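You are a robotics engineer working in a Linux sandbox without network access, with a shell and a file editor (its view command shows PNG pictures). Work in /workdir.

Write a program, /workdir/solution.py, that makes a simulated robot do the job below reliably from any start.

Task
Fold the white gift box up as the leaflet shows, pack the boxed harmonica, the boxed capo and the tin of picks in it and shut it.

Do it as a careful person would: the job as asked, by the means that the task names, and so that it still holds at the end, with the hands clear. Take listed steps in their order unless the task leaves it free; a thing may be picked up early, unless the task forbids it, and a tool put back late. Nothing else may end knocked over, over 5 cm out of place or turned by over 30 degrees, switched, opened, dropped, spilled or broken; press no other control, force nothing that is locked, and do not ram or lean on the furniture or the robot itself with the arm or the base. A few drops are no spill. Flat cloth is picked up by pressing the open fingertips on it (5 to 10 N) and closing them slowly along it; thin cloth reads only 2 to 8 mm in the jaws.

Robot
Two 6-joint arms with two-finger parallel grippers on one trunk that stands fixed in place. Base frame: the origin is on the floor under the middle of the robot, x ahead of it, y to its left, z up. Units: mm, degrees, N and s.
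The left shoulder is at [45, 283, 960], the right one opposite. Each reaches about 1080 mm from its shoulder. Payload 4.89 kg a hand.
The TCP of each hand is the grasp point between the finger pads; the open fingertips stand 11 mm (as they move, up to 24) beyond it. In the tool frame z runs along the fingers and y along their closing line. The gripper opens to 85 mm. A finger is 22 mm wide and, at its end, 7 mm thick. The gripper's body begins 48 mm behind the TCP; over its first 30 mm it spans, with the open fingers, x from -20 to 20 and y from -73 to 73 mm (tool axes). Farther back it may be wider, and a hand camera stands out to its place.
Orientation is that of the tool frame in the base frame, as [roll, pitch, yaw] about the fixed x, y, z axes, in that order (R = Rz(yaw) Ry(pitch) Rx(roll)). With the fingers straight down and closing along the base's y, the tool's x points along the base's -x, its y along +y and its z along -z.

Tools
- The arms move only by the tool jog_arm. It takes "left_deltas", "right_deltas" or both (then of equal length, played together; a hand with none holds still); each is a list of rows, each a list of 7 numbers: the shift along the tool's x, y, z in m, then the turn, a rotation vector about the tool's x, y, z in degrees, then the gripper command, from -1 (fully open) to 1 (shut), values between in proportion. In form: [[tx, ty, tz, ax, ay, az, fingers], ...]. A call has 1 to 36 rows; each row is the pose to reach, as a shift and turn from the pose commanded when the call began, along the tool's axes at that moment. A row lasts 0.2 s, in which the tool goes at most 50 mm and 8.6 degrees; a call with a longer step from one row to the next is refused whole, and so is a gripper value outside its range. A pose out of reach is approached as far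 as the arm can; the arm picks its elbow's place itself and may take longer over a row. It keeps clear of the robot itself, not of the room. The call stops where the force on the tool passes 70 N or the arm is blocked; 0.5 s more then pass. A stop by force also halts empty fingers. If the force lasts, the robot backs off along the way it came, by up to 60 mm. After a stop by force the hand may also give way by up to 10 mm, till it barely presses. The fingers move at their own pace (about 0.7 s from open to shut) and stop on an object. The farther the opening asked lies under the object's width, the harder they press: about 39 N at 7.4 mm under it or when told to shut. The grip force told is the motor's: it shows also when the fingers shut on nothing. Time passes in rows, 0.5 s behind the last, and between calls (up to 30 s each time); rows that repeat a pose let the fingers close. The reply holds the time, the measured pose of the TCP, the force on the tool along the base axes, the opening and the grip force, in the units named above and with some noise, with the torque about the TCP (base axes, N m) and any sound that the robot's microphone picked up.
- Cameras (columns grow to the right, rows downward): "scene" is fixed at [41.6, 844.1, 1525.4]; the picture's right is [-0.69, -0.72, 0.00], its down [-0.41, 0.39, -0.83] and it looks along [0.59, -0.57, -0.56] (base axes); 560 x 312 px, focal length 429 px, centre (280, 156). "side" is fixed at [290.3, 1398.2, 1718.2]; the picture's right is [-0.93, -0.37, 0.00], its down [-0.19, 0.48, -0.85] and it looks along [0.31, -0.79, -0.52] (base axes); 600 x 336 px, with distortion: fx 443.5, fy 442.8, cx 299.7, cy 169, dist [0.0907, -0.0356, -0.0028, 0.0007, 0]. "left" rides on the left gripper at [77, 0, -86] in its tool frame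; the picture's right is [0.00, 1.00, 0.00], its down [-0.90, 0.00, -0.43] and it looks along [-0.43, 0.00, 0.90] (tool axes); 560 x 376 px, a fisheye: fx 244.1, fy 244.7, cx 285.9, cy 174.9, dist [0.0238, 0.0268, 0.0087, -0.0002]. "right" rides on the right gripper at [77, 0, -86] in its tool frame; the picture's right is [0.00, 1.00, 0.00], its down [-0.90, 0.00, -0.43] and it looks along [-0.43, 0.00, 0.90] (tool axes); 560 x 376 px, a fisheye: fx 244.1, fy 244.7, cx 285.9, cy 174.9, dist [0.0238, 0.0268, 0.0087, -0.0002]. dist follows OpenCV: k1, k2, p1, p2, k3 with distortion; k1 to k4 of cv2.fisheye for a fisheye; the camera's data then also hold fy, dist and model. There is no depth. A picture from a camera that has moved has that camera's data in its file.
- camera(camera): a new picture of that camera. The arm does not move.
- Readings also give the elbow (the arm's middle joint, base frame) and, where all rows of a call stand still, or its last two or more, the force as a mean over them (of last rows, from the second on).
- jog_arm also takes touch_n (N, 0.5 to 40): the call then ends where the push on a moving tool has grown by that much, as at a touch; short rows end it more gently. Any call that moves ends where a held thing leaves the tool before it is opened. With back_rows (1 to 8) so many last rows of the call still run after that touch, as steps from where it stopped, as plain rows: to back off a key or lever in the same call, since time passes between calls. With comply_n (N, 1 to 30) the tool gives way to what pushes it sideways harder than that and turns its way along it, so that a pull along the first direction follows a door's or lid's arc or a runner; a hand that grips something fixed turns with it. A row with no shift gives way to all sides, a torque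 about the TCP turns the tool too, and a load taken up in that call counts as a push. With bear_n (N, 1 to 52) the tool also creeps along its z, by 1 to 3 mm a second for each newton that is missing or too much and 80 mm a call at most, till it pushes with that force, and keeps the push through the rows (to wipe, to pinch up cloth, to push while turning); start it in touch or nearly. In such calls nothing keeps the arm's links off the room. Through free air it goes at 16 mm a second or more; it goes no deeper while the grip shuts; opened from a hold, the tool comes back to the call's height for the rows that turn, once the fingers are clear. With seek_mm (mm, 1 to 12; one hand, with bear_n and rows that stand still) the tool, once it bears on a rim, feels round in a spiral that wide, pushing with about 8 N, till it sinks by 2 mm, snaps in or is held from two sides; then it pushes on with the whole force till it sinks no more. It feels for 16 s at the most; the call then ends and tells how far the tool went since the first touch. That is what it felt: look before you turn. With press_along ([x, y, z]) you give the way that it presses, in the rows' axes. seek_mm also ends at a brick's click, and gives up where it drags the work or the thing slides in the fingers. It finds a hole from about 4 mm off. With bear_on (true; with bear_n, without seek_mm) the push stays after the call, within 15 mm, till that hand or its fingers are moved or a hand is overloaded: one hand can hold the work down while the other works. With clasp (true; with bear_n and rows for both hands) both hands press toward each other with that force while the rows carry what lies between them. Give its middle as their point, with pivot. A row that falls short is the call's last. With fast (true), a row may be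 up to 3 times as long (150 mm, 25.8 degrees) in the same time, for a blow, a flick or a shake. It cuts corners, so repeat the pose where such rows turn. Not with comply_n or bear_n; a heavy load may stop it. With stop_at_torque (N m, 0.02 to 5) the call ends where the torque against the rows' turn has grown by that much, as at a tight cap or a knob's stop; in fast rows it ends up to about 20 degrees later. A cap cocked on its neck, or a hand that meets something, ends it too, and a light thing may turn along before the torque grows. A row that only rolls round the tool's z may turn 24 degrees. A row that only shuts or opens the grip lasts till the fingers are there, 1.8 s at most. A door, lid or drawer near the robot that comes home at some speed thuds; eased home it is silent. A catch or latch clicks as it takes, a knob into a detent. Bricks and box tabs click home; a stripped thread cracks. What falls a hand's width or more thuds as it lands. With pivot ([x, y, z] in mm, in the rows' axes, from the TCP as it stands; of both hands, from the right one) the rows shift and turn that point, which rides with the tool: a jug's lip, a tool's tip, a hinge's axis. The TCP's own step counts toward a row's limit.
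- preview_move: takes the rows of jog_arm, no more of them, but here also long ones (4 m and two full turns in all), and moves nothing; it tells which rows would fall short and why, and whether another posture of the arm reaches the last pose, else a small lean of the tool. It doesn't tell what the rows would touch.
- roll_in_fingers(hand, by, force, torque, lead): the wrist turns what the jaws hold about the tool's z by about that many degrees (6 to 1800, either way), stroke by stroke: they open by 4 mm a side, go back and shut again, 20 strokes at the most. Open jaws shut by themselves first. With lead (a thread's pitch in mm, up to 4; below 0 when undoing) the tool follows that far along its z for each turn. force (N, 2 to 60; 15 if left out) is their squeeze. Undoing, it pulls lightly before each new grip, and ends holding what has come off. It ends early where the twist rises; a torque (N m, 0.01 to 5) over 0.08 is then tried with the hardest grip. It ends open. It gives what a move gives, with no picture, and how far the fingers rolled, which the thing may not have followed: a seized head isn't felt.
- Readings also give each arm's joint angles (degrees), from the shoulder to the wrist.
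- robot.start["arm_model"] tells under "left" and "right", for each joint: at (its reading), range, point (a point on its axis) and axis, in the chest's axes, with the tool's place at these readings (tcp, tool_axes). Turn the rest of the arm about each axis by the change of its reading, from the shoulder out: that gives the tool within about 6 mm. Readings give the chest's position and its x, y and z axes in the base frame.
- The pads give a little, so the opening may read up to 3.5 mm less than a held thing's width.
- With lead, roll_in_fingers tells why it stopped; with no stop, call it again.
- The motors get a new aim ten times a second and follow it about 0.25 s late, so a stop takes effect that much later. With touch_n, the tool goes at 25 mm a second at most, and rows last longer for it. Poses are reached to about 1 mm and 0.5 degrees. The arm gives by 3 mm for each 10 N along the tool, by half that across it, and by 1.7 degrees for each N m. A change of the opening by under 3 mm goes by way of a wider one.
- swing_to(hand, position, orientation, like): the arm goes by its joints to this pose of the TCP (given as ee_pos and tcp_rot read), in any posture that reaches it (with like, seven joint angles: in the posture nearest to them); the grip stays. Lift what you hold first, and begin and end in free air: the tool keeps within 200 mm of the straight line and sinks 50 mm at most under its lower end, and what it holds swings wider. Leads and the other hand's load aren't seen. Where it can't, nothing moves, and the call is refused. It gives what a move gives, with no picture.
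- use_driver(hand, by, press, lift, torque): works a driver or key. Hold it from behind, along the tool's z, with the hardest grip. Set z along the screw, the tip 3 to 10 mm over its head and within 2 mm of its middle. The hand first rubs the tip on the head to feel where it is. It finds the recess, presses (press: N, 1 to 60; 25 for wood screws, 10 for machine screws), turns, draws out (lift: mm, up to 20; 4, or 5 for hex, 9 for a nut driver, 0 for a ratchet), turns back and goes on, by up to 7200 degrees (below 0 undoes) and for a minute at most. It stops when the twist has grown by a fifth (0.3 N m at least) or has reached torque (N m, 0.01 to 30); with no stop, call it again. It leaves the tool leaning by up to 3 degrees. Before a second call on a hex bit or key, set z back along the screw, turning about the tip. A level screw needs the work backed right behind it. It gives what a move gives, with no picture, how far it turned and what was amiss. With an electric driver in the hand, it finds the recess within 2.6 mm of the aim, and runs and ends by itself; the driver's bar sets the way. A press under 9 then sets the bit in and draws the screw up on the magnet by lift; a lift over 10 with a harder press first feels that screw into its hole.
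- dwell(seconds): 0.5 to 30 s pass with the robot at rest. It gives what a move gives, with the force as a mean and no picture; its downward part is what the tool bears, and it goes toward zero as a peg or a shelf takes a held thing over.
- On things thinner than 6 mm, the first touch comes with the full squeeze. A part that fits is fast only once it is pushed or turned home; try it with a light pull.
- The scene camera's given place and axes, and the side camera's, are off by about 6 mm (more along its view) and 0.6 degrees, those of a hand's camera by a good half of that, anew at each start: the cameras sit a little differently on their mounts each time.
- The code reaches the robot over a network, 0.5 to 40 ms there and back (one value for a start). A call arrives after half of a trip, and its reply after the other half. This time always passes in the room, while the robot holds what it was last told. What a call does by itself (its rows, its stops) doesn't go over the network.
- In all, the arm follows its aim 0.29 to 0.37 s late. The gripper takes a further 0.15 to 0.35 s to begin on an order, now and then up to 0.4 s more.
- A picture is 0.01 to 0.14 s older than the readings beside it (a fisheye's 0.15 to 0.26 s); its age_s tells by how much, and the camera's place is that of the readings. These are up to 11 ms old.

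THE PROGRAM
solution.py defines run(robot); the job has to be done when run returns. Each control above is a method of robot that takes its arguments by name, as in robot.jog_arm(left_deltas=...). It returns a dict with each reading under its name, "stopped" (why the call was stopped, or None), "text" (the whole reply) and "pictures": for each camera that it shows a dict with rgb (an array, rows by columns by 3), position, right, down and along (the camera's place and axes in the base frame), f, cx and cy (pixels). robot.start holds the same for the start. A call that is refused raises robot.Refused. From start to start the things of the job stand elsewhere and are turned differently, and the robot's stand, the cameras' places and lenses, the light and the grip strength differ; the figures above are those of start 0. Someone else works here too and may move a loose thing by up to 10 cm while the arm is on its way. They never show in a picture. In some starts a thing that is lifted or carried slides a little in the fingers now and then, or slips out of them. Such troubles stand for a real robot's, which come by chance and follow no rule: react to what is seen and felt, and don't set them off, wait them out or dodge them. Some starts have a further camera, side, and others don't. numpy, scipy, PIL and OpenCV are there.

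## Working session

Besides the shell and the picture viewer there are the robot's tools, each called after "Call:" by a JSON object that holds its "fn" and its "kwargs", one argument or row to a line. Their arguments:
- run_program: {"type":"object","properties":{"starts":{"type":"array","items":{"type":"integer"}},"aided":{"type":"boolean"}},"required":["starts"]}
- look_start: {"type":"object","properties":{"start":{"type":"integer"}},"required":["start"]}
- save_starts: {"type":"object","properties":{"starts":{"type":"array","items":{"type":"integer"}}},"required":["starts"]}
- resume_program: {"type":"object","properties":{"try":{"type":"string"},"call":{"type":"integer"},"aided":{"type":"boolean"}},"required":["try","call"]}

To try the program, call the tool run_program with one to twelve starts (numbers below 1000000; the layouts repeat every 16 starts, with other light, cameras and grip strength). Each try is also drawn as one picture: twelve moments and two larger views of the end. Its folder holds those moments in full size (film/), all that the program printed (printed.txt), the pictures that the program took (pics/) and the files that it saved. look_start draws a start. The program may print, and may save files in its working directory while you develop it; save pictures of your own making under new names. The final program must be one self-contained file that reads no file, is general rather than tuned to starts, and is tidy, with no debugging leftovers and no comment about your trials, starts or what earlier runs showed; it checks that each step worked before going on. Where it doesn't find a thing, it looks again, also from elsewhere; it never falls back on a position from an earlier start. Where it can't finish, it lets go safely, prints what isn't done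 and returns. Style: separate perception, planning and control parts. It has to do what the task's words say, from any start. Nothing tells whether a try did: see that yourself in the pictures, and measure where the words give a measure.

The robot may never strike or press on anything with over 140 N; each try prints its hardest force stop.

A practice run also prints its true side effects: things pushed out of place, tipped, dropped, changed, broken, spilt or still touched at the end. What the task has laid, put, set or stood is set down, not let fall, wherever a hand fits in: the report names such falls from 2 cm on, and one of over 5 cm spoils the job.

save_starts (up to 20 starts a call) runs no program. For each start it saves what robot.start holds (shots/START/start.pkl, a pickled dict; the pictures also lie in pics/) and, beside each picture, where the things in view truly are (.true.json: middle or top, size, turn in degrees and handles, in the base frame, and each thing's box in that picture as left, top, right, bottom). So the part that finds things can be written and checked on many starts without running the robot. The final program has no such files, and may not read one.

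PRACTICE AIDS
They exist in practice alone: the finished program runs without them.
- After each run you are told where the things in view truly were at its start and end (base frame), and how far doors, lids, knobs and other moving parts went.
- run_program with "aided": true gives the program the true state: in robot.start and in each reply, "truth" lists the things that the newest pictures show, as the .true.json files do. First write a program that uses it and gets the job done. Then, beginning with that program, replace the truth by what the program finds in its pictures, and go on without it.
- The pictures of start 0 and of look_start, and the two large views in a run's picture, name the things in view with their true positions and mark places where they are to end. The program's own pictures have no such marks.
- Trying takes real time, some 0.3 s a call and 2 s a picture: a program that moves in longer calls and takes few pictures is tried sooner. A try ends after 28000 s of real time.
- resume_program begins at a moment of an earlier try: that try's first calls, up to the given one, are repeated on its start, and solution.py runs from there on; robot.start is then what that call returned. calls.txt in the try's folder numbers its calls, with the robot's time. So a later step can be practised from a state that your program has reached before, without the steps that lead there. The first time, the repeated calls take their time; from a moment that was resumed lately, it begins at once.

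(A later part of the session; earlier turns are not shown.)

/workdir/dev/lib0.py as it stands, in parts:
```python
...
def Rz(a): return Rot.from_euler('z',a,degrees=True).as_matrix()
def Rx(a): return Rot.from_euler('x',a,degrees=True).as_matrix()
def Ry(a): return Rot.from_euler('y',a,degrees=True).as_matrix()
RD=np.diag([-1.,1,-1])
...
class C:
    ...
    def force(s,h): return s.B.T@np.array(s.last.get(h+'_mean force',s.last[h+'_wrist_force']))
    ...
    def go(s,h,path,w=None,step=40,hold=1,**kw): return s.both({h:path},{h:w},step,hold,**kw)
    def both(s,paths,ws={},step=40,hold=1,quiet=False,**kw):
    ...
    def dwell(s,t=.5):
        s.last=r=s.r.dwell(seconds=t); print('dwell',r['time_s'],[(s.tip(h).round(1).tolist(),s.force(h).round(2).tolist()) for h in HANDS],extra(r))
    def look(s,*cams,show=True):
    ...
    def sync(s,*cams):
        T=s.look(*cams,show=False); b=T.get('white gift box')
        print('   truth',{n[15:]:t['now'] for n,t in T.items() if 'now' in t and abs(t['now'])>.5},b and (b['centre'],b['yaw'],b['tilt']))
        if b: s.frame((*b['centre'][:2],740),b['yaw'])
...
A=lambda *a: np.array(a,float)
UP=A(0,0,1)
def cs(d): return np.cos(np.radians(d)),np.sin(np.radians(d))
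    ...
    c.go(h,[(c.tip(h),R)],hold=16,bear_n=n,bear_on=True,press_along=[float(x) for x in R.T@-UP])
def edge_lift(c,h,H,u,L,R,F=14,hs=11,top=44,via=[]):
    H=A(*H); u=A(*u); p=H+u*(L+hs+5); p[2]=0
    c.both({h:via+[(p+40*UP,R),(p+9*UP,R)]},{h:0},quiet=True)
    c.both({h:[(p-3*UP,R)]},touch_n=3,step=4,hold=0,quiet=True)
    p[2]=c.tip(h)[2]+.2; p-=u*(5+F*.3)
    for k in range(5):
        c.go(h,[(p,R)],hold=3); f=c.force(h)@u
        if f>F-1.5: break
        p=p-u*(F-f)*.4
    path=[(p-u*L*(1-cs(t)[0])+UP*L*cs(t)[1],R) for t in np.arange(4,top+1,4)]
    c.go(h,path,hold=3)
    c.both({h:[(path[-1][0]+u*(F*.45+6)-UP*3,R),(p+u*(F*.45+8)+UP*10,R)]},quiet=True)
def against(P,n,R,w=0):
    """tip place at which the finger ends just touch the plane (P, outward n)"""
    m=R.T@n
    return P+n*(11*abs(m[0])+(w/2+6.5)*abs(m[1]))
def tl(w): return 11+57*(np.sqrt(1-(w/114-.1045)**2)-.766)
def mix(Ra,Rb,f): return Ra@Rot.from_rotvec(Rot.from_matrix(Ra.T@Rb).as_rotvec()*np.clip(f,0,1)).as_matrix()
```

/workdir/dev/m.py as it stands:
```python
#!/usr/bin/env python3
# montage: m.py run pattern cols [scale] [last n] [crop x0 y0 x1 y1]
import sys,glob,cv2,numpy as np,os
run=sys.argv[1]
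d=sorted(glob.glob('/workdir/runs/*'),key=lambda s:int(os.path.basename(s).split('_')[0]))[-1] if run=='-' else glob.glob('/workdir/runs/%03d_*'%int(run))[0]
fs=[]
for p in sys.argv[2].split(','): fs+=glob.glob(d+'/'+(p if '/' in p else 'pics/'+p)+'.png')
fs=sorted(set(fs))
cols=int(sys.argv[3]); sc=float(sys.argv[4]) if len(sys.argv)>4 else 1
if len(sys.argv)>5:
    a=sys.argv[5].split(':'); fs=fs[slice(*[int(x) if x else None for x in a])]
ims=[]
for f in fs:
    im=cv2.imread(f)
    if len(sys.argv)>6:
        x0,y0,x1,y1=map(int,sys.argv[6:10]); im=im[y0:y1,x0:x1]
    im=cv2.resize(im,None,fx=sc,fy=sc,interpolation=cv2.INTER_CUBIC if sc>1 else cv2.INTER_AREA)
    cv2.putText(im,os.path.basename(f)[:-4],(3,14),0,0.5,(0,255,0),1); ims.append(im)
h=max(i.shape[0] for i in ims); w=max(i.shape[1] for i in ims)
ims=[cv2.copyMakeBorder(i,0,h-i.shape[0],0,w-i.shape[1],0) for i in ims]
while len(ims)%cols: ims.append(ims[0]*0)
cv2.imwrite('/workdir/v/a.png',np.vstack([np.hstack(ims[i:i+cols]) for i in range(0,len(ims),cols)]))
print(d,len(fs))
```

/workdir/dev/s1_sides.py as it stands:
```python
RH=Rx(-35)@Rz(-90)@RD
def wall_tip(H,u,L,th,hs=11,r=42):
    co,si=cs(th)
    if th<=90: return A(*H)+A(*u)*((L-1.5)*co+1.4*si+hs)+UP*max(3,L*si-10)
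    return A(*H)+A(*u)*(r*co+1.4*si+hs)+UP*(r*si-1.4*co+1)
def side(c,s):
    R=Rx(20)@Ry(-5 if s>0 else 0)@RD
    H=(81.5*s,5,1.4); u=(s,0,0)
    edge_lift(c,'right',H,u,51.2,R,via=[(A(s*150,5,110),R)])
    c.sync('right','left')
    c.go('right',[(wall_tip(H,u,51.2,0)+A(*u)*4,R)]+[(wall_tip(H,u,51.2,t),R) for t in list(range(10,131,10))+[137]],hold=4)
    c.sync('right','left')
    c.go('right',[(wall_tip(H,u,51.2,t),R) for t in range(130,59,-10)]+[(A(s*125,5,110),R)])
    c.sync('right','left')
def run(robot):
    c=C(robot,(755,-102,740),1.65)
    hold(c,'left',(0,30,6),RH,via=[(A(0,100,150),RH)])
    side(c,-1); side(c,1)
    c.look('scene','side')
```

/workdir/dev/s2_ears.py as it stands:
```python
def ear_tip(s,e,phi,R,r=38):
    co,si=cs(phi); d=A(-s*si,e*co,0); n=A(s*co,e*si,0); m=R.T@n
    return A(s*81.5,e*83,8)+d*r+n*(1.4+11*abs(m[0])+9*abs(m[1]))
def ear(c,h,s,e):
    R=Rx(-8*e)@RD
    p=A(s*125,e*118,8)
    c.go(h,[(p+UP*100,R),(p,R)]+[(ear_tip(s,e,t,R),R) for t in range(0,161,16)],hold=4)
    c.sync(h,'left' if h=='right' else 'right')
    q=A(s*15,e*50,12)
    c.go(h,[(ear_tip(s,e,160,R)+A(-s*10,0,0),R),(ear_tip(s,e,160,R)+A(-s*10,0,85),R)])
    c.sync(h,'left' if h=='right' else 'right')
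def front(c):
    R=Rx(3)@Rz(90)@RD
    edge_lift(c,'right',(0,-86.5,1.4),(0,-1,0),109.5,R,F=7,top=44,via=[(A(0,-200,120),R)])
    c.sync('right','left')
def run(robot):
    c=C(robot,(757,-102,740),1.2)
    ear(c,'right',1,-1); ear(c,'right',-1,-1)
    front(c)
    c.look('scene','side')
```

```bash
cd /workdir; dev/p | head -3; python3 dev/m.py - '*scene*,*side*' 3 2 0:6 180 60 440 260; ls runs/021_start3/pics | grep png | tr '\n' ' '
```

```text
/workdir/runs/021_start3/
85.9 right want [  -0.  -142.5   76.4] tip [   1.  -142.2   79.3] F [-0.2 -1.3  0.2] w 0.0 []
   truth {'inner wall': 6.8, 'wall top': 7.7, 'front wall': 56.0, 'left side': 65.7, 'right side': 61.6, 'right front ear': 81.6, 'left front ear': 83.6, 'left back ear': -1.3, 'right back ear': -0.8} ([759.0, -101.0, 741.0], 2.0, 0)
/workdir/runs/021_start3 6
084_right.png 086_right.png 087_left.png 090_right.png 091_left.png 092_scene.png 093_side.png 095_right.png 096_left.png 098_right.png 099_left.png 100_scene.png 101_side.png 103_right.png 104_left.png 106_right.png 107_left.png 110_right.png 111_left.png 113_right.png 114_left.png 115_scene.png 116_side.png 
```

View /workdir/v/a.png

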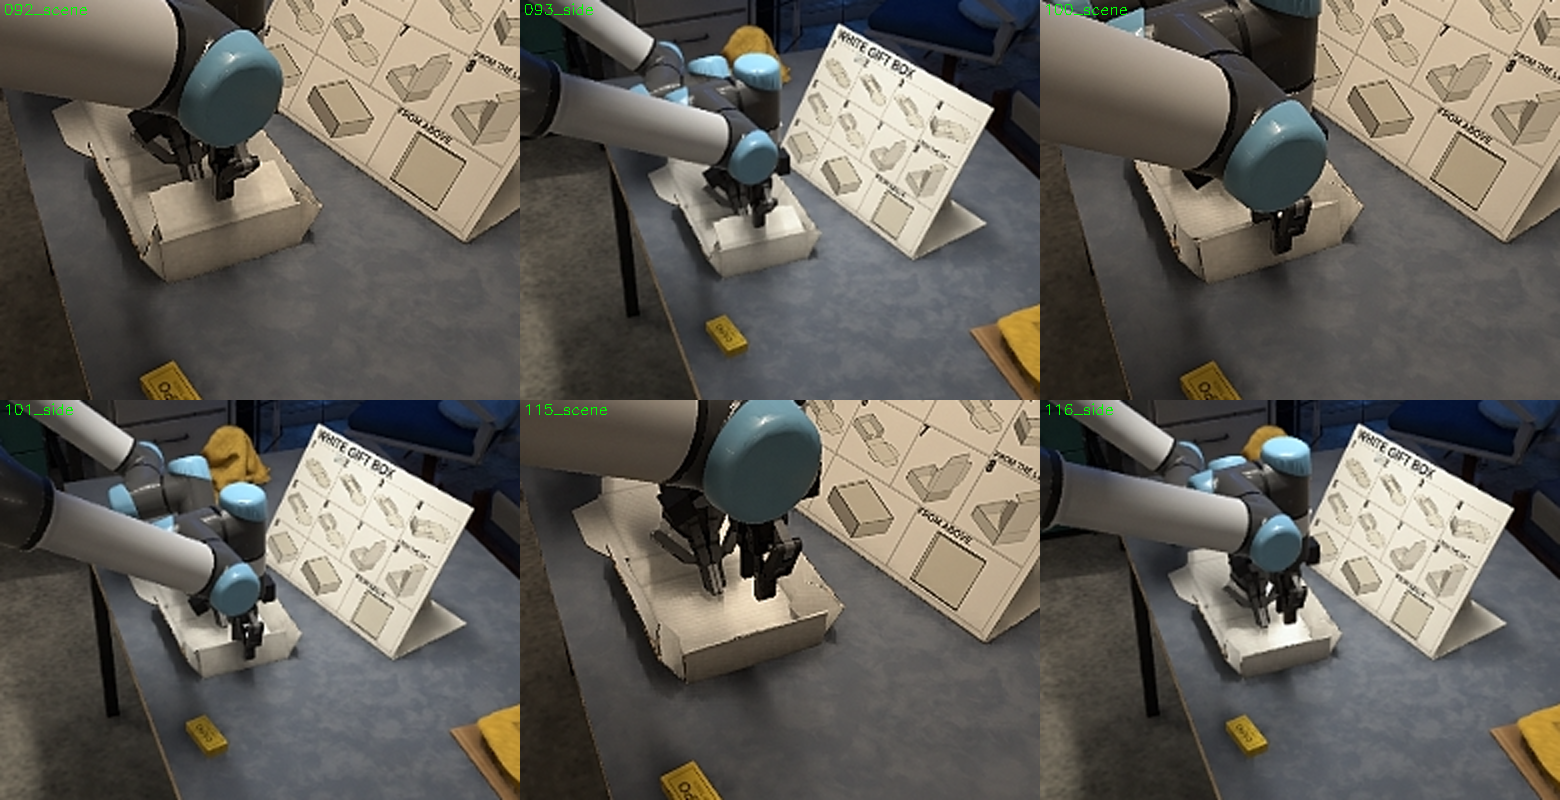

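```bash
cd /workdir; cp dev/e1.py dev/s3_roll.py
head -12 runs/018_start3/calls.txt | tr '\n' ';'; python3 - <<'E'
s=open('/workdir/dev/s1_sides.py').read()
s=s[:s.index('def side')]+'''
def side(c,s,plan):
    R=Rx(20)@Ry(-5 if s>0 else 0)@RD; nm='left' if s<0 else 'right'
    H=(81.5*s,5,1.4); u=(s,0,0)
    def rep(x):
        T=c.look('right','left',show=False); print(x,[T.get('white gift box %s %s'%(nm,n),{}).get('now') for n in ('side','front ear','back ear')],c.force('right').round(1))
    def arc(a,b,hold): c.both({'right':[(wall_tip(H,u,51.2,t),R) for t in np.linspace(a,b,int(abs(b-a)/10)+2)]},hold=hold,quiet=True)
    edge_lift(c,'right',H,u,51.2,R,via=[(A(s*150,5,110),R)]); c.sync('right')
    c.both({'right':[(wall_tip(H,u,51.2,0)+A(*u)*4,R)]},quiet=True); arc(10,70,0)
    for pk,t in plan:
        arc(70,pk,4); rep(pk)
        if t: c.last=c.r.dwell(seconds=t); rep('held %d'%t)
        arc(pk,70,2); rep('   rest')
    c.both({'right':[(A(s*125,5,110),R)]},quiet=True)
def run(robot):
    c=C(robot,(755,-102,740),1.65)
    side(c,-1,[(150,0),(158,0),(165,0)]); side(c,1,[(145,30),(153,30),(160,30)])
    c.dwell(30); c.sync('right','left')
'''
open('/workdir/dev/e1.py','w').write(s)
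E
dev/mk e1 1
```

```text
1 4.1 s jog_arm;2 5.5 s jog_arm;3 9.5 s jog_arm;4 13.1 s jog_arm;5 14.5 s jog_arm;6 15.9 s jog_arm;7 19.4 s jog_arm;8 20.6 s jog_arm;9 20.6 s camera;10 20.7 s camera;11 25.1 s jog_arm;12 25.1 s camera;dwell 0.0 [([-45.0, 330.4, 237.0], [-0.19, 0.21, -0.4]), ([125.0, 5.0, 110.0], [-0.41, -0.29, 0.1])] ['']
```

Call:
{"fn": "resume_program", "kwargs": {
  "try": "runs/018_start3",
  "call": 3,
  "aided": true
}}

```text
start 3: the program ran to its end; ended at 205 s after 68 calls; force stops 0; side effects: fan box is still touched; picture: runs/022_start3/film.png
truly, at the start (base frame, mm): white gift box middle [755.0, -102.0, 741.0], turned 2.0 degrees; boxed harmonica middle [786.0, 318.0, 750.0], turned -90.0 degrees; white gift box inside top [755.0, -100.0, 743.0], turned 2.0 degrees; boxed capo middle [643.0, -340.0, 749.0], turned 12.0 degrees; tin of picks middle [680.0, 300.0, 748.0], turned 13.0 degrees; white gift box lid flap middle [746.0, 223.0, 741.0], turned to -0.0 degrees (shut 90.0, open 0.0); white gift box lid middle [749.0, 119.0, 741.0], turned to 0.0 degrees (shut 90.0, open 0.0); white gift box left lid wing middle [651.0, 120.0, 741.0], turned to 0.0 degrees (shut 90.0, open 0.0); white gift box left front ear middle [650.0, -217.0, 741.0], turned to -0.0 degrees (shut 90.0, open 0.0); white gift box right lid wing middle [846.0, 125.0, 741.0], turned to 0.0 degrees (shut 90.0, open 0.0); white gift box wall top middle [759.0, -245.0, 741.0], turned to -0.0 degrees (shut 90.0, open 0.0); white gift box inner wall middle [760.0, -274.0, 741.0], turned to -0.0 degrees (shut 90.0, open 0.0); white gift box front wall middle [758.0, -215.0, 741.0], turned to -0.0 degrees (shut 90.0, open 0.0); white gift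 box left side middle [647.0, -105.0, 741.0], turned to -0.0 degrees (shut 90.0, open 0.0); white gift box back wall middle [752.0, 11.0, 741.0], turned to -0.0 degrees (shut 90.0, open 0.0); white gift box left back ear middle [644.0, 8.0, 741.0], turned to 0.0 degrees (shut 90.0, open 0.0)
truly, at the end (base frame, mm): white gift box middle [757.0, -103.0, 741.0], turned 1.0 degrees; boxed harmonica middle [786.0, 318.0, 750.0], turned -90.0 degrees; white gift box inside top [757.0, -101.0, 743.0], turned 1.0 degrees; boxed capo middle [643.0, -340.0, 749.0], turned 12.0 degrees; tin of picks middle [680.0, 300.0, 748.0], turned 13.0 degrees; white gift box back wall middle [755.0, 11.0, 742.0], turned to 0.4 degrees (shut 90.0, open 0.0); white gift box right side middle [837.0, -101.0, 768.0], turned to 93.1 degrees (shut 90.0, open 0.0); white gift box left side middle [675.0, -104.0, 768.0], turned to 87.9 degrees (shut 90.0, open 0.0); white gift box right back ear middle [852.0, 6.0, 769.0], turned to -34.6 degrees (shut 90.0, open 0.0); white gift box left back ear middle [657.0, 4.0, 767.0], turned to -32.6 degrees (shut 90.0, open 0.0); white gift box right front ear middle [856.0, -208.0, 769.0], turned to -34.6 degrees (shut 90.0, open 0.0); white gift box front wall middle [759.0, -216.0, 742.0], turned to -0.0 degrees (shut 90.0, open 0.0); white gift box lid middle [754.0, 118.0, 742.0], turned to -0.4 degrees (shut 90.0, open 0.0); white gift box left front ear middle [661.0, -212.0, 767.0], turned to -32.6 degrees (shut 90.0, open 0.0); box leaflet middle [1052.0, -22.0, 873.0], turned -74.0 degrees; white gift box wall top middle [760.0, -246.0, 742.0], turned to -0.0 degrees (shut 90.0, open 0.0)
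truly, parts that move: white gift box lid flap turns from 90 (shut) to 0 (open) degrees: -0 at the start, -0 to -0 on the way, -0 at the end; white gift box lid turns from 90 (shut) to 0 (open) degrees: 0 at the start, -0.4 to 0 on the way, -0.4 at the end; white gift box left lid wing turns from 90 (shut) to 0 (open) degrees: 0 at the start, 0 to 0 on the way, 0 at the end; white gift box left front ear turns from 90 (shut) to 0 (open) degrees: -0 at the start, -69.4 to -0 on the way, -32.6 at the end; white gift box right lid wing turns from 90 (shut) to 0 (open) degrees: 0 at the start, 0 to 0 on the way, -0 at the end; white gift box wall top turns from 90 (shut) to 0 (open) degrees: -0 at the start, -0 to -0 on the way, -0 at the end; white gift box inner wall turns from 90 (shut) to 0 (open) degrees: -0 at the start, -0 to -0 on the way, -0 at the end; white gift box front wall turns from 90 (shut) to 0 (open) degrees: -0 at the start, -0 to 0.2 on the way, -0 at the end
15.9 right want [-139.5    5.     1.5] tip [-143.3    4.3    1.3] F [-11.5  -2.9   3.1] w 0.2 []
17.3 right want [-138.5    5.     1.5] tip [-143.1    4.4    1.3] F [-12.2  -4.7   3.4] w 0.2 []
18.7 right want [-137.8    5.     1.5] tip [-143.1    4.5    1.4] F [-14.6  -4.2   3.7] w 0.2 []
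22.2 right want [-123.4    5.    37. ] tip [-127.     5.4   38.6] F [-11.   -3.6   4.8] w 0.2 []
   truth {'left side': 18.1} ([758.0, -102.0, 741.0], 2.0, 0)
150 [143.0, -17.9, -17.9] [-9.6  1.1  8.3]
   rest [75.5, -4.6, -4.6] [-0.2 -0.1 -0.2]
158 [149.7, -37.7, -37.7] [-11.3   0.2  14.2]
   rest [82.4, -17.6, -17.6] [ 0.2  0.  -0.2]
165 [158.4, -69.4, -69.3] [-9.1  2.7 14.1]
   rest [88.0, -32.7, -32.7] [-0.2  0.  -0.3]
53.8 right want [139.5   5.    2.3] tip [145.2   5.2   4.8] F [17.4  3.2  0.5] w 0.2 []
57.2 right want [125.1   5.   37.9] tip [128.3   5.   40.6] F [ 9.3 -0.5  3.9] w 0.2 []
   truth {'right side': 19.7, 'left side': 88.0, 'left back ear': -32.7, 'left front ear': -32.7} ([757.0, -102.0, 741.0], 1.0, 0)
145 [140.1, -11.2, -11.1] [9.3 0.2 4.1]
held 30 [140.5, -12.2, -12.2] [ 6.9 -0.5  3.9]
   rest [83.8, -0.8, -0.8] [ 0.2  0.1 -0.2]
153 [144.2, -20.8, -20.8] [ 8.2 -1.5  9.6]
held 30 [145.9, -26.9, -26.9] [ 5.3 -1.8  7.6]
   rest [87.1, -12.7, -12.7] [ 0.4  0.1 -0.3]
160 [150.6, -41.4, -41.3] [11.2  0.9 11.3]
held 30 [155.8, -62.1, -62.1] [5.7 0.4 5.8]
   rest [93.2, -34.6, -34.6] [ 0.2 -0.3  0.1]
dwell 205.0 [([1.6, 30.2, 8.6], [-3.45, 0.48, 45.63]), ([125.6, 5.3, 109.1], [0.0, 0.0, -0.01])] []
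   truth {'right side': 93.1, 'left side': 87.9, 'right back ear': -34.6, 'left back ear': -32.6, 'right front ear': -34.6, 'left front ear': -32.6} ([757.0, -103.0, 741.0], 1.0, 0)
```

```bash
cd /workdir
python3 - <<'E'
s=open('/workdir/dev/lib0.py').read()
a=s.index('def against'); b=s.index('def tl(')
s=s[:a]+'''def against(P,n,R,w=0):
    """tip place at which the finger ends just touch the plane (P, outward n) at P"""
    pts=np.array([(x,s*(w/2+y),z) for x in (-11,11) for s in (-1,1) for y,z in ((6.5,0),(11,-6))])@R.T
    d=pts@n; wt=np.exp(-(d-d.min())/1.0); k=wt@pts/wt.sum()
    return P-k+n*(k@n-d.min())
'''+s[b:]
s+='''
RH=Rx(-35)@Rz(-90)@RD
def wall_tip(H,u,L,th,hs=11,r=42):
    co,si=cs(th)
    if th<=90: return A(*H)+A(*u)*((L-1.5)*co+1.4*si+hs)+UP*max(3,L*si-10)
    return A(*H)+A(*u)*(r*co+1.4*si+hs)+UP*(r*si-1.4*co+1)
def side(c,s,wait=30):
    R=Rx(20)@Ry(-5 if s>0 else 0)@RD
    H=(81.5*s,5,1.4); u=(s,0,0)
    edge_lift(c,'right',H,u,51.2,R,via=[(A(s*150,5,110),R)]); c.sync('right')
    c.go('right',[(wall_tip(H,u,51.2,0)+A(*u)*4,R)]+[(wall_tip(H,u,51.2,t),R) for t in list(range(10,141,10))+[146]],hold=4)
    c.last=c.r.dwell(seconds=wait)
    c.both({'right':[(wall_tip(H,u,51.2,t),R) for t in range(130,59,-10)]+[(A(s*125,5,110),R)]},quiet=True)
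def ear_tip(s,e,phi,R,r=38):
    co,si=cs(phi); d=A(-s*si,e*co,0); n=A(s*co,e*si,0); m=R.T@n
    return A(s*81.5,e*83,7)+d*r+n*(1.4+11*abs(m[0])+9*abs(m[1]))
def ear(c,h,s,e,top=160):
    R=Rx(-8*e)@RD
    p=A(s*115,e*118,7)
    c.go(h,[(p+UP*100,R),(p,R)]+[(ear_tip(s,e,t,R),R) for t in np.linspace(0,top,11)],hold=4)
    q=ear_tip(s,e,62,R)
    c.both({h:[(ear_tip(s,e,t,R),R) for t in np.linspace(top,62,6)]+[(q+UP*85,R)]},quiet=True)
'''
open('/workdir/dev/lib0.py','w').write(s)
E
cat > dev/e1.py <<'E'
def yz(a,r=1): co,si=cs(a); return A(0,-co,si)*r
def front_point(th,rho,d):
    """outer-face point d from crease 2, and the outward normal"""
    P=A(0,-86.5,1.4)+yz(th,53)+yz(th+rho*.9,6.8)+yz(th+rho,d-6.8); n=yz(th+rho-90)
    return P+1.4*n,n
def front(c):
    h='right'; R=Rz(90)@RD; Rb=RD
    edge_lift(c,h,(0,-139.5,1.4),(0,-1,0),56.5,R,F=14,via=[(A(0,-200,120),R)]); c.sync('right')
    def tip(th,rho):
        if th+rho<=90:
            P,n=front_point(th,rho,55); p=P+A(0,-11,-18); p[2]=max(p[2],1.5); return p
        return against(*front_point(th,rho,43),Rb)
    c.both({h:[(A(0,-216,12),Rb),(A(0,-212,1.5),Rb)]},quiet=True)
    for seg in ([(0,20),(0,30),(0,40),(0,50),(0,60),(0,70)],[(10,70),(20,70),(30,72),(40,75)],[(50,78),(60,81),(70,84),(80,87),(88,90)]):
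        c.go(h,[(tip(*a),Rb) for a in seg],hold=3); c.sync('right')
    c.look('scene','side',show=False)
def run(robot):
    c=C(robot,(755,-102,740),1.65)
    side(c,-1); side(c,1); c.sync('right')
    ear(c,'right',1,-1); ear(c,'right',-1,-1); c.sync('right')
    front(c)
E
dev/mk e1 1
```

```text
(no output)
```

Call:
{"fn": "resume_program", "kwargs": {
  "try": "runs/018_start3",
  "call": 3,
  "aided": true
}}

```text
start 3: the program ran to its end; ended at 146 s after 40 calls; force stops 0; side effects: fan box is still touched; fan box inner is still touched; picture: runs/023_start3/film.png
truly, at the start (base frame, mm): white gift box middle [755.0, -102.0, 741.0], turned 2.0 degrees; boxed harmonica middle [786.0, 318.0, 750.0], turned -90.0 degrees; white gift box inside top [755.0, -100.0, 743.0], turned 2.0 degrees; boxed capo middle [643.0, -340.0, 749.0], turned 12.0 degrees; tin of picks middle [680.0, 300.0, 748.0], turned 13.0 degrees; white gift box lid flap middle [746.0, 223.0, 741.0], turned to -0.0 degrees (shut 90.0, open 0.0); white gift box lid middle [749.0, 119.0, 741.0], turned to 0.0 degrees (shut 90.0, open 0.0); white gift box left lid wing middle [651.0, 120.0, 741.0], turned to 0.0 degrees (shut 90.0, open 0.0); white gift box left front ear middle [650.0, -217.0, 741.0], turned to -0.0 degrees (shut 90.0, open 0.0); white gift box right lid wing middle [846.0, 125.0, 741.0], turned to 0.0 degrees (shut 90.0, open 0.0); white gift box wall top middle [759.0, -245.0, 741.0], turned to -0.0 degrees (shut 90.0, open 0.0); white gift box inner wall middle [760.0, -274.0, 741.0], turned to -0.0 degrees (shut 90.0, open 0.0); white gift box front wall middle [758.0, -215.0, 741.0], turned to -0.0 degrees (shut 90.0, open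 0.0); white gift box left side middle [647.0, -105.0, 741.0], turned to -0.0 degrees (shut 90.0, open 0.0); white gift box back wall middle [752.0, 11.0, 741.0], turned to -0.0 degrees (shut 90.0, open 0.0); white gift box left back ear middle [644.0, 8.0, 741.0], turned to 0.0 degrees (shut 90.0, open 0.0)
truly, at the end (base frame, mm): white gift box middle [762.0, -99.0, 741.0], turned 4.0 degrees; boxed harmonica middle [786.0, 318.0, 750.0], turned -90.0 degrees; white gift box inside top [762.0, -97.0, 743.0], turned 4.0 degrees; boxed capo middle [643.0, -340.0, 749.0], turned 12.0 degrees; tin of picks middle [680.0, 300.0, 748.0], turned 13.0 degrees; white gift box inner wall middle [765.0, -147.0, 803.0], turned to 13.5 degrees (shut 90.0, open 0.0); white gift box wall top middle [767.0, -175.0, 796.0], turned to 56.6 degrees (shut 90.0, open 0.0); white gift box front wall middle [767.0, -182.0, 768.0], turned to 97.3 degrees (shut 90.0, open 0.0); white gift box back wall middle [755.0, 14.0, 742.0], turned to 0.5 degrees (shut 90.0, open 0.0); white gift box left front ear middle [701.0, -168.0, 773.0], turned to 127.8 degrees (shut 90.0, open 0.0); white gift box right front ear middle [833.0, -158.0, 773.0], turned to 131.5 degrees (shut 90.0, open 0.0); white gift box right side middle [850.0, -93.0, 767.0], turned to 76.0 degrees (shut 90.0, open 0.0); white gift box left side middle [674.0, -104.0, 767.0], turned to 76.4 degrees (shut 90.0, open 0.0); white gift box right back ear middle [843.0, 19.0, 767.0], turned to -0.6 degrees (shut 90.0, open 0.0); white gift box left back ear middle [667.0, 8.0, 767.0], turned to -0.5 degrees (shut 90.0, open 0.0); white gift box lid middle [748.0, 122.0, 742.0], turned to -0.6 degrees (shut 90.0, open 0.0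)
truly, parts that move: white gift box lid flap turns from 90 (shut) to 0 (open) degrees: -0 at the start, -0 to -0 on the way, -0 at the end; white gift box lid turns from 90 (shut) to 0 (open) degrees: 0 at the start, -0.6 to 0 on the way, -0.6 at the end; white gift box left lid wing turns from 90 (shut) to 0 (open) degrees: 0 at the start, 0 to 0 on the way, 0 at the end; white gift box left front ear turns from 90 (shut) to 0 (open) degrees: -0 at the start, -9.6 to 166.1 on the way, 127.8 at the end; white gift box right lid wing turns from 90 (shut) to 0 (open) degrees: 0 at the start, 0 to 0 on the way, -0 at the end; white gift box wall top turns from 90 (shut) to 0 (open) degrees: -0 at the start, -0.1 to 57.6 on the way, 56.6 at the end; white gift box inner wall turns from 90 (shut) to 0 (open) degrees: -0 at the start, -0 to 15.5 on the way, 13.5 at the end; white gift box front wall turns from 90 (shut) to 0 (open) degrees: -0 at the start, -0.1 to 97.3 on the way, 97.3 at the end
.1 0.2 0.1] w 0.2 []
   truth {'left side': 2.7} ([757.0, -102.0, 741.0], 2.0, 0)
25.2 right want [-58.5   5.   27. ] tip [-58.8   6.8  30.6] F [-2.8 -1.4  8. ] w 0.2 []
64.4 right want [139.5   5.    2.3] tip [145.7   4.2   3.9] F [19.6  1.2  0.5] w 0.2 []
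67.8 right want [125.1   5.   37.9] tip [128.6   4.5  40.9] F [9.7 0.2 4.1] w 0.2 []
   truth {'right side': 20.1, 'back wall': 0.6, 'left side': 82.9, 'left back ear': -0.6, 'lid': -0.6, 'left front ear': -0.6} ([757.0, -102.0, 741.0], 1.0, 0)
73.7 right want [58.5  5.  27. ] tip [61.8  5.4 29.8] F [8.2 1.  5. ] w 0.2 []
   truth {'right side': 83.9, 'left side': 82.9, 'right back ear': -0.6, 'lid': -0.6} ([757.0, -103.0, 741.0], 1.0, 0)
112.0 right want [ 54.6 -52.3   7. ] tip [ 54.  -52.    5.7] F [-0.5 -0.3  0. ] w 0.2 []
119.8 right want [-54.6 -52.3   7. ] tip [-54.  -52.    6.9] F [ 0.4 -0.3 -0.2] w 0.2 []
   truth {'left front ear': 80.4, 'right side': 68.3, 'left side': 66.9, 'right back ear': -0.6, 'wall top': 1.3, 'right front ear': 82.8} ([762.0, -99.0, 741.0], 3.0, 0)
129.5 right want [   0.  -202.8    0.2] tip [  -0.4 -207.9    0. ] F [ -1.8 -12.4   0.9] w 0.2 []
130.9 right want [   0.  -202.2    0.2] tip [  -0.4 -207.9    0. ] F [ -2.2 -13.4   1. ] w 0.2 []
134.4 right want [   0.  -186.3   39.4] tip [  -0.1 -189.4   41.7] F [-1.7 -7.7  4.3] w 0.2 []
   truth {'inner wall': 2.8, 'wall top': 13.9, 'right side': 68.3, 'left side': 66.9, 'right back ear': -0.6, 'left front ear': 80.4, 'right front ear': 82.8, 'lid': -0.6} ([762.0, -99.0, 741.0], 4.0, 0)
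141.3 right want [   0.  -171.4   34.3] tip [   0.1 -172.6   37.1] F [-0.3 -3.   1.9] w 0.2 []
   truth {'inner wall': 15.0, 'wall top': 55.9, 'front wall': 1.5, 'right side': 68.3, 'left side': 66.9, 'right front ear': 82.8, 'left front ear': 80.4, 'right back ear': -0.6, 'lid': -0.6} ([762.0, -99.0, 741.0], 4.0, 0)
143.4 right want [   0.  -121.5   70.5] tip [   0.2 -122.    72.5] F [-0.1 -2.2  0.8] w 0.2 []
   truth {'inner wall': 12.6, 'wall top': 57.6, 'front wall': 42.6, 'right front ear': 82.8, 'left front ear': 80.4, 'right side': 68.3, 'left side': 66.9, 'right back ear': -0.6, 'lid': -0.6} ([762.0, -99.0, 741.0], 4.0, 0)
145.7 right want [  0.  -47.   58.5] tip [ -0.1 -49.3  63.9] F [-0.5 -8.8  9.9] w 0.2 []
   truth {'inner wall': 13.5, 'wall top': 56.5, 'front wall': 97.3, 'left front ear': 127.7, 'right front ear': 131.6, 'right side': 76.0, 'left side': 76.4, 'right back ear': -0.6, 'lid': -0.6} ([762.0, -99.0, 741.0], 4.0, 0)
```

```bash
cd /workdir; cp dev/e1.py dev/s3_roll.py; dev/p | head -7; cat runs/023_start3/calls.txt | tr '\n' ';'; cat > dev/e1.py <<'E'
def run(robot):
    c=C(robot,(757,-103,740),1.2); h='right'; s=1; e=-1
    R=Rx(-8*e)@RD
    p=A(s*115,e*118,7)
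    def rep(t):
        T=c.look('right',show=False); g=lambda n:T.get('white gift box right '+n,{}).get('now')
        print(t,c.tip(h).round(1),c.force(h).round(1),g('side'),g('front ear'),T['white gift box']['centre'][:2])
    c.both({h:[(p+UP*100,R),(p,R)]},hold=3,quiet=True); rep('in')
    for t in [0,15,30,45,60,75,90,105,120,140,160,140,120,100,80,62]:
        c.both({h:[(ear_tip(s,e,t,R),R)]},hold=3,quiet=True); rep(t)
    c.both({h:[(c.tip(h)+85*UP,R)]},hold=3,quiet=True); rep('up')
E
dev/mk e1 1
```

```text
/workdir/runs/023_start3/
15.9 right want [-139.5    5.     1.5] tip [-143.4    4.1    1.4] F [-12.7  -4.    3.3] w 0.2 []
19.3 right want [-125.1    5.    37. ] tip [-125.1    6.4   37.2] F [0.1 0.2 0.1] w 0.2 []
   truth {'left side': 2.7} ([757.0, -102.0, 741.0], 2.0, 0)
25.2 right want [-58.5   5.   27. ] tip [-58.8   6.8  30.6] F [-2.8 -1.4  8. ] w 0.2 []
64.4 right want [139.5   5.    2.3] tip [145.7   4.2   3.9] F [19.6  1.2  0.5] w 0.2 []
67.8 right want [125.1   5.   37.9] tip [128.6   4.5  40.9] F [9.7 0.2 4.1] w 0.2 []
1 4.1 s jog_arm;2 5.5 s jog_arm;3 9.5 s jog_arm;4 13.0 s jog_arm;5 14.4 s jog_arm;6 15.9 s jog_arm;7 19.3 s jog_arm;8 20.6 s jog_arm;9 20.6 s camera;10 25.2 s jog_arm;11 55.8 s dwell;12 58.6 s jog_arm;13 61.4 s jog_arm;14 62.9 s jog_arm;15 64.4 s jog_arm;16 67.8 s jog_arm;17 69.0 s jog_arm;18 69.1 s camera;19 73.7 s jog_arm;20 104.2 s dwell;21 107.1 s jog_arm;22 107.1 s camera;23 112.0 s jog_arm;24 114.6 s jog_arm;25 119.8 s jog_arm;26 122.5 s jog_arm;27 122.5 s camera;28 126.5 s jog_arm;29 128.1 s jog_arm;30 129.5 s jog_arm;31 130.9 s jog_arm;32 134.4 s jog_arm;33 135.6 s jog_arm;34 135.6 s camera;35 138.9 s jog_arm;36 141.3 s jog_arm;37 141.3 s camera;38 143.4 s jog_arm;39 143.4 s camera;40 145.7 s jog_arm;41 145.7 s camera;42 145.7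 s camera;43 145.8 s camera;KeyError: 'white gift box'
```

Call:
{"fn": "resume_program", "kwargs": {
  "try": "runs/023_start3",
  "call": 22,
  "aided": true
}}

```text
start 3: the program ran to its end; ended at 135 s after 36 calls; force stops 0; side effects: fan box is still touched; picture: runs/024_start3/film.png
truly, at the start (base frame, mm): white gift box middle [755.0, -102.0, 741.0], turned 2.0 degrees; boxed harmonica middle [786.0, 318.0, 750.0], turned -90.0 degrees; white gift box inside top [755.0, -100.0, 743.0], turned 2.0 degrees; boxed capo middle [643.0, -340.0, 749.0], turned 12.0 degrees; tin of picks middle [680.0, 300.0, 748.0], turned 13.0 degrees; white gift box lid flap middle [746.0, 223.0, 741.0], turned to -0.0 degrees (shut 90.0, open 0.0); white gift box lid middle [749.0, 119.0, 741.0], turned to 0.0 degrees (shut 90.0, open 0.0); white gift box left lid wing middle [651.0, 120.0, 741.0], turned to 0.0 degrees (shut 90.0, open 0.0); white gift box left front ear middle [650.0, -217.0, 741.0], turned to -0.0 degrees (shut 90.0, open 0.0); white gift box right lid wing middle [846.0, 125.0, 741.0], turned to 0.0 degrees (shut 90.0, open 0.0); white gift box wall top middle [759.0, -245.0, 741.0], turned to -0.0 degrees (shut 90.0, open 0.0); white gift box inner wall middle [760.0, -274.0, 741.0], turned to -0.0 degrees (shut 90.0, open 0.0); white gift box front wall middle [758.0, -215.0, 741.0], turned to -0.0 degrees (shut 90.0, open 0.0); white gift box left side middle [647.0, -105.0, 741.0], turned to -0.0 degrees (shut 90.0, open 0.0); white gift box back wall middle [752.0, 11.0, 741.0], turned to -0.0 degrees (shut 90.0, open 0.0); white gift box left back ear middle [644.0, 8.0, 741.0], turned to 0.0 degrees (shut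 90.0, open 0.0)
truly, at the end (base frame, mm): white gift box middle [756.0, -102.0, 741.0], turned 0.0 degrees; boxed harmonica middle [786.0, 318.0, 750.0], turned -90.0 degrees; white gift box inside top [756.0, -100.0, 743.0], turned 0.0 degrees; boxed capo middle [643.0, -340.0, 749.0], turned 12.0 degrees; tin of picks middle [680.0, 300.0, 748.0], turned 13.0 degrees; white gift box back wall middle [756.0, 11.0, 742.0], turned to 0.6 degrees (shut 90.0, open 0.0); white gift box right front ear middle [819.0, -188.0, 777.0], turned to 84.2 degrees (shut 90.0, open 0.0); white gift box left side middle [671.0, -102.0, 768.0], turned to 82.9 degrees (shut 90.0, open 0.0); white gift box right side middle [847.0, -102.0, 766.0], turned to 69.4 degrees (shut 90.0, open 0.0); white gift box left back ear middle [671.0, 11.0, 768.0], turned to -0.5 degrees (shut 90.0, open 0.0); white gift box right back ear middle [847.0, 11.0, 766.0], turned to -0.6 degrees (shut 90.0, open 0.0); white gift box front wall middle [756.0, -215.0, 742.0], turned to 0.0 degrees (shut 90.0, open 0.0); white gift box wall top middle [756.0, -245.0, 742.0], turned to 0.9 degrees (shut 90.0, open 0.0); white gift box inner wall middle [756.0, -274.0, 742.0], turned to -0.0 degrees (shut 90.0, open 0.0); white gift box left front ear middle [671.0, -214.0, 768.0], turned to -0.5 degrees (shut 90.0, open 0.0); white gift box lid middle [756.0, 119.0, 742.0], turned to -0.6 degrees (shut 90.0, open 0.0)
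truly, parts that move: white gift box lid flap turns from 90 (shut) to 0 (open) degrees: -0 at the start, -0 to -0 on the way, -0 at the end; white gift box lid turns from 90 (shut) to 0 (open) degrees: 0 at the start, -0.6 to 0 on the way, -0.6 at the end; white gift box left lid wing turns from 90 (shut) to 0 (open) degrees: 0 at the start, 0 to 0 on the way, 0 at the end; white gift box left front ear turns from 90 (shut) to 0 (open) degrees: -0 at the start, -9.6 to -0 on the way, -0.5 at the end; white gift box right lid wing turns from 90 (shut) to 0 (open) degrees: 0 at the start, 0 to 0 on the way, -0 at the end; white gift box wall top turns from 90 (shut) to 0 (open) degrees: -0 at the start, -0.1 to 0.9 on the way, 0.9 at the end; white gift box inner wall turns from 90 (shut) to 0 (open) degrees: -0 at the start, -0 to -0 on the way, -0 at the end; white gift box front wall turns from 90 (shut) to 0 (open) degrees: -0 at the start, -0.1 to 0.4 on the way, 0 at the end
in [ 116.8 -117.5    8. ] [ 0.2  0.  -0.1] 83.9 -0.5 [757.0, -103.0]
0 [  95.4 -121.     6.7] [0.4 0.2 0.4] 86.4 5.5 [757.0, -103.0]
15 [  87.3 -122.7    6.5] [ 0.5 -0.  -0.2] 92.9 9.4 [757.0, -103.0]
30 [  77.6 -123.1    6.7] [1.  0.1 0.3] 92.3 24.3 [757.0, -103.0]
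45 [  69.  -121.3    7.8] [ 5.7 -1.8  0.2] 93.4 35.7 [757.0, -103.0]
60 [  59.8 -116.8    8.9] [ 8.6 -5.   4. ] 92.7 48.6 [756.0, -102.0]
75 [  51.6 -107.5    9.2] [ 5.8 -4.5  4.5] 92.1 68.9 [755.0, -102.0]
90 [ 46.4 -96.4   9.8] [ 4.3 -7.   4.8] 92.0 87.8 [755.0, -102.0]
105 [ 44.3 -88.3   9.6] [ 2.5 -6.8  4.5] 92.0 105.5 [755.0, -102.0]
120 [ 43.  -77.9   9.6] [ 0.6 -5.   4.6] 92.3 122.6 [756.0, -102.0]
140 [ 45.9 -63.9   6.8] [-0.3 -0.5  0.5] 85.4 140.7 [756.0, -102.0]
160 [ 55.  -52.1   5.9] [-0.5 -0.2 -0.1] 81.8 161.4 [756.0, -102.0]
140 [ 45.  -63.5   7. ] [-0.5 -0.5 -0.2] 81.1 139.1 [756.0, -102.0]
120 [ 41.3 -75.6   9. ] [-1.1  0.5  1.6] 79.2 123.3 [756.0, -102.0]
100 [ 41.5 -86.8  12. ] [-5.4  3.6 10.9] 75.0 108.7 [756.0, -102.0]
80 [  47.  -100.4   15.5] [-6.7  1.4 17.2] 68.7 92.4 [756.0, -102.0]
62 [  54.8 -113.1    6.1] [-0.3 -0.5  1.1] 69.4 87.3 [756.0, -102.0]
up [  54.  -112.4   89. ] [-0.4  0.   0.3] 69.4 84.2 [756.0, -102.0]
```

```bash
cd /workdir
python3 - <<'E'
s=open('/workdir/dev/lib0.py').read()
s=s.replace("A(s*81.5,e*83,7)+d*r+n*(1.4+11*abs(m[0])+9*abs(m[1]))","A(s*81.5,e*83,10)+d*r+n*(1.4+11*abs(m[0])+8.5*abs(m[1]))").replace("phi,R,r=38","phi,R,r=34").replace("R=Rx(-8*e)@RD\n    p=A(s*115,e*118,7)","R=Rx(-22*e)@RD\n    p=A(s*115,e*116,10)").replace("R,F=14,hs","R,F=18,hs")
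open('/workdir/dev/lib0.py','w').write(s)
s=open('/workdir/dev/s3_roll.py').read()
s=s.replace(",R,F=14,via",",R,F=17,via").replace("[(50,78),(60,81),(70,84),(80,87),(88,90)])","[(50,78),(60,81),(70,84)],[(78,87)],[(84,89)],[(88,90)])")
s=s.replace("    side(c,-1); side(c,1); c.sync('right')\n","").replace("(755,-102,740),1.65","(757,-103,740),1.2")
open('/workdir/dev/e1.py','w').write(s)
E
dev/mk e1 1
```

```text
(no output)
```

Call:
{"fn": "resume_program", "kwargs": {
  "try": "runs/023_start3",
  "call": 22,
  "aided": true
}}

```text
start 3: the program ran to its end; ended at 149 s after 26 calls; force stops 0; side effects: fan box is still touched; fan box inner is still touched; picture: runs/025_start3/film.png
truly, at the start (base frame, mm): white gift box middle [755.0, -102.0, 741.0], turned 2.0 degrees; boxed harmonica middle [786.0, 318.0, 750.0], turned -90.0 degrees; white gift box inside top [755.0, -100.0, 743.0], turned 2.0 degrees; boxed capo middle [643.0, -340.0, 749.0], turned 12.0 degrees; tin of picks middle [680.0, 300.0, 748.0], turned 13.0 degrees; white gift box lid flap middle [746.0, 223.0, 741.0], turned to -0.0 degrees (shut 90.0, open 0.0); white gift box lid middle [749.0, 119.0, 741.0], turned to 0.0 degrees (shut 90.0, open 0.0); white gift box left lid wing middle [651.0, 120.0, 741.0], turned to 0.0 degrees (shut 90.0, open 0.0); white gift box left front ear middle [650.0, -217.0, 741.0], turned to -0.0 degrees (shut 90.0, open 0.0); white gift box right lid wing middle [846.0, 125.0, 741.0], turned to 0.0 degrees (shut 90.0, open 0.0); white gift box wall top middle [759.0, -245.0, 741.0], turned to -0.0 degrees (shut 90.0, open 0.0); white gift box inner wall middle [760.0, -274.0, 741.0], turned to -0.0 degrees (shut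 90.0, open 0.0); white gift box front wall middle [758.0, -215.0, 741.0], turned to -0.0 degrees (shut 90.0, open 0.0); white gift box left side middle [647.0, -105.0, 741.0], turned to -0.0 degrees (shut 90.0, open 0.0); white gift box back wall middle [752.0, 11.0, 741.0], turned to -0.0 degrees (shut 90.0, open 0.0); white gift box left back ear middle [644.0, 8.0, 741.0], turned to 0.0 degrees (shut 90.0, open 0.0)
truly, at the end (base frame, mm): white gift box middle [758.0, -102.0, 741.0], turned 1.0 degrees; white gift box inside top [758.0, -100.0, 743.0], turned 1.0 degrees; boxed capo middle [643.0, -340.0, 749.0], turned 12.0 degrees; white gift box inner wall middle [758.0, -157.0, 801.0], turned to 70.4 degrees (shut 90.0, open 0.0); white gift box wall top middle [759.0, -185.0, 798.0], turned to 16.8 degrees (shut 90.0, open 0.0); white gift box front wall middle [759.0, -187.0, 768.0], turned to 93.1 degrees (shut 90.0, open 0.0); white gift box back wall middle [756.0, 11.0, 742.0], turned to 0.5 degrees (shut 90.0, open 0.0); white gift box right front ear middle [817.0, -176.0, 773.0], turned to 107.5 degrees (shut 90.0, open 0.0); white gift box left front ear middle [700.0, -179.0, 773.0], turned to 104.3 degrees (shut 90.0, open 0.0); white gift box right side middle [844.0, -101.0, 768.0], turned to 79.7 degrees (shut 90.0, open 0.0); white gift box left side middle [671.0, -103.0, 768.0], turned to 78.3 degrees (shut 90.0, open 0.0); white gift box right back ear middle [843.0, 12.0, 767.0], turned to -0.6 degrees (shut 90.0, open 0.0); white gift box left back ear middle [669.0, 9.0, 767.0], turned to -0.5 degrees (shut 90.0, open 0.0); white gift box lid middle [754.0, 119.0, 742.0], turned to -0.6 degrees (shut 90.0, open 0.0); white gift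 box left lid wing middle [657.0, 121.0, 742.0], turned to -0.0 degrees (shut 90.0, open 0.0); white gift box lid flap middle [753.0, 223.0, 742.0], turned to 0.0 degrees (shut 90.0, open 0.0)
truly, parts that move: white gift box lid flap turns from 90 (shut) to 0 (open) degrees: -0 at the start, -0 to -0 on the way, 0 at the end; white gift box lid turns from 90 (shut) to 0 (open) degrees: 0 at the start, -0.6 to 0 on the way, -0.6 at the end; white gift box left lid wing turns from 90 (shut) to 0 (open) degrees: 0 at the start, 0 to 0 on the way, -0 at the end; white gift box left front ear turns from 90 (shut) to 0 (open) degrees: -0 at the start, -0.5 to 153.6 on the way, 104.3 at the end; white gift box right lid wing turns from 90 (shut) to 0 (open) degrees: 0 at the start, 0 to 0 on the way, -0 at the end; white gift box wall top turns from 90 (shut) to 0 (open) degrees: -0 at the start, -0.1 to 16.8 on the way, 16.8 at the end; white gift box inner wall turns from 90 (shut) to 0 (open) degrees: -0 at the start, -0 to 70.4 on the way, 70.4 at the end; white gift box front wall turns from 90 (shut) to 0 (open) degrees: -0 at the start, -0.1 to 93.1 on the way, 93.1 at the end
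 F [ 0.4 -0.3  0.1] w 0.0 []
   truth {'left front ear': 81.8, 'right side': 80.5, 'left side': 78.5, 'right back ear': -0.6, 'right front ear': 82.8, 'lid': -0.6} ([757.0, -103.0, 741.0], 1.0, 0)
129.7 right want [   0.  -201.9    0. ] tip [   0.3 -207.7    0.2] F [ -1.4 -15.8   0.5] w 0.0 []
133.2 right want [   0.  -186.    39.2] tip [   0.7 -187.5   41.1] F [-0.4 -6.9  3.5] w 0.0 []
   truth {'inner wall': 15.8, 'wall top': 2.7, 'right side': 80.5, 'left side': 78.5, 'right back ear': -0.6, 'right front ear': 82.8, 'left front ear': 81.8, 'lid': -0.6} ([757.0, -102.0, 741.0], 1.0, 0)
140.2 right want [   0.  -171.4   34.3] tip [   0.  -172.5   34.9] F [ 0.6 -3.1  2. ] w 0.0 []
   truth {'inner wall': 60.1, 'wall top': 14.4, 'front wall': 1.6, 'right side': 80.5, 'left side': 78.5, 'right front ear': 82.8, 'left front ear': 81.8, 'right back ear': -0.6, 'lid': -0.6} ([757.0, -102.0, 741.0], 1.0, 0)
142.2 right want [   0.  -121.5   70.5] tip [  -0.6 -122.    72. ] F [ 0.1 -2.1  1.4] w 0.0 []
   truth {'inner wall': 59.6, 'wall top': 14.3, 'front wall': 44.5, 'left front ear': 81.8, 'right front ear': 82.8, 'right side': 80.5, 'left side': 78.5, 'right back ear': -0.6, 'lid': -0.6} ([757.0, -102.0, 741.0], 1.0, 0)
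144.1 right want [  0.  -73.7  72.1] tip [  0.  -73.7  75.1] F [ 1.2 -0.5  2.8] w 0.0 []
   truth {'inner wall': 57.7, 'wall top': 13.4, 'front wall': 80.9, 'left front ear': 87.2, 'right front ear': 87.5, 'right side': 79.9, 'left side': 78.2, 'right back ear': -0.6, 'lid': -0.6} ([758.0, -102.0, 741.0], 1.0, 0)
145.6 right want [  0.  -62.8  66.8] tip [ -0.7 -61.5  70.1] F [-1.6 -0.4  3.4] w 0.0 []
   truth {'inner wall': 59.8, 'wall top': 13.5, 'front wall': 90.1, 'right front ear': 91.0, 'left front ear': 91.3, 'right side': 79.9, 'left side': 78.2, 'right back ear': -0.6, 'lid': -0.6} ([758.0, -102.0, 741.0], 1.0, 0)
147.0 right want [  0.  -54.1  62. ] tip [  0.3 -54.5  66. ] F [-0.  -2.4  3. ] w 0.0 []
   truth {'inner wall': 63.6, 'wall top': 16.1, 'front wall': 93.1, 'right front ear': 107.2, 'left front ear': 104.5, 'right side': 79.7, 'left side': 78.1, 'right back ear': -0.6, 'lid': -0.6} ([758.0, -102.0, 741.0], 1.0, 0)
148.5 right want [  0.  -47.   58.5] tip [  0.2 -46.7  61.8] F [-0.1 -2.8  5.4] w 0.0 []
   truth {'inner wall': 70.3, 'wall top': 16.8, 'front wall': 93.1, 'right front ear': 107.5, 'left front ear': 104.2, 'right side': 79.7, 'left side': 78.3, 'right back ear': -0.6, 'lid': -0.6} ([758.0, -102.0, 741.0], 1.0, 0)
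```

```bash
cd /workdir; cp dev/e1.py dev/s3_roll.py; tail -3 runs/025_start3/calls.txt | tr '\n' ';'; python3 - <<'E'
s=open('/workdir/dev/lib0.py').read()
s=s.replace("""print('   truth',{n[15:]:t['now'] for n,t in T.items() if 'now' in t and abs(t['now'])>.5},b and (b['centre'],b['yaw'],b['tilt']))""",
"""print('   ',' '.join('%s=%.0f'%(''.join(x[0] for x in n[15:].split())+('d' if n.endswith(' lid') else ''),t['now']) for n,t in sorted(T.items()) if 'now' in t and abs(t['now'])>1.5),b and (*b['centre'],b['yaw'],b['tilt']))""")
open('/workdir/dev/lib0.py','w').write(s)
E
cat > dev/e1.py <<'E'
def run(robot):
    c=C(robot,(758,-102,740),1.2); h='right'; Rb=RD
    def lead(y,z,w): return (A(0,y-w/2,z+(24-tl(w))*-1),Rb,w)   # y: pad of the leading finger
    def go(path,n=3): c.go(h,path,hold=n); c.sync('right')
    go([lead(-47,59,w) for w in (0,10,20,30,40,50)])
    go([lead(-44,z,50) for z in (50,42)])
    go([lead(-44,z,50) for z in (34,26)])
    go([lead(-44,z,50) for z in (18,8)])
    go([lead(-89+w,8,w) for w in (42,36,30)])
    go([lead(-89+w,8,w) for w in (24,18)])
    go([lead(-88.5+w,8,w) for w in (12,)])
    go([(A(0,-83,8),Rb,5)],4)
    go([(A(0,-83,8),Rb,26)])
    go([(A(0,-83,110),Rb,26)]); c.look('scene','side','left',show=False)
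E
dev/mk e1 1
```

```text
46 148.5 s camera;47 148.6 s camera;48 148.6 s camera;     None
```

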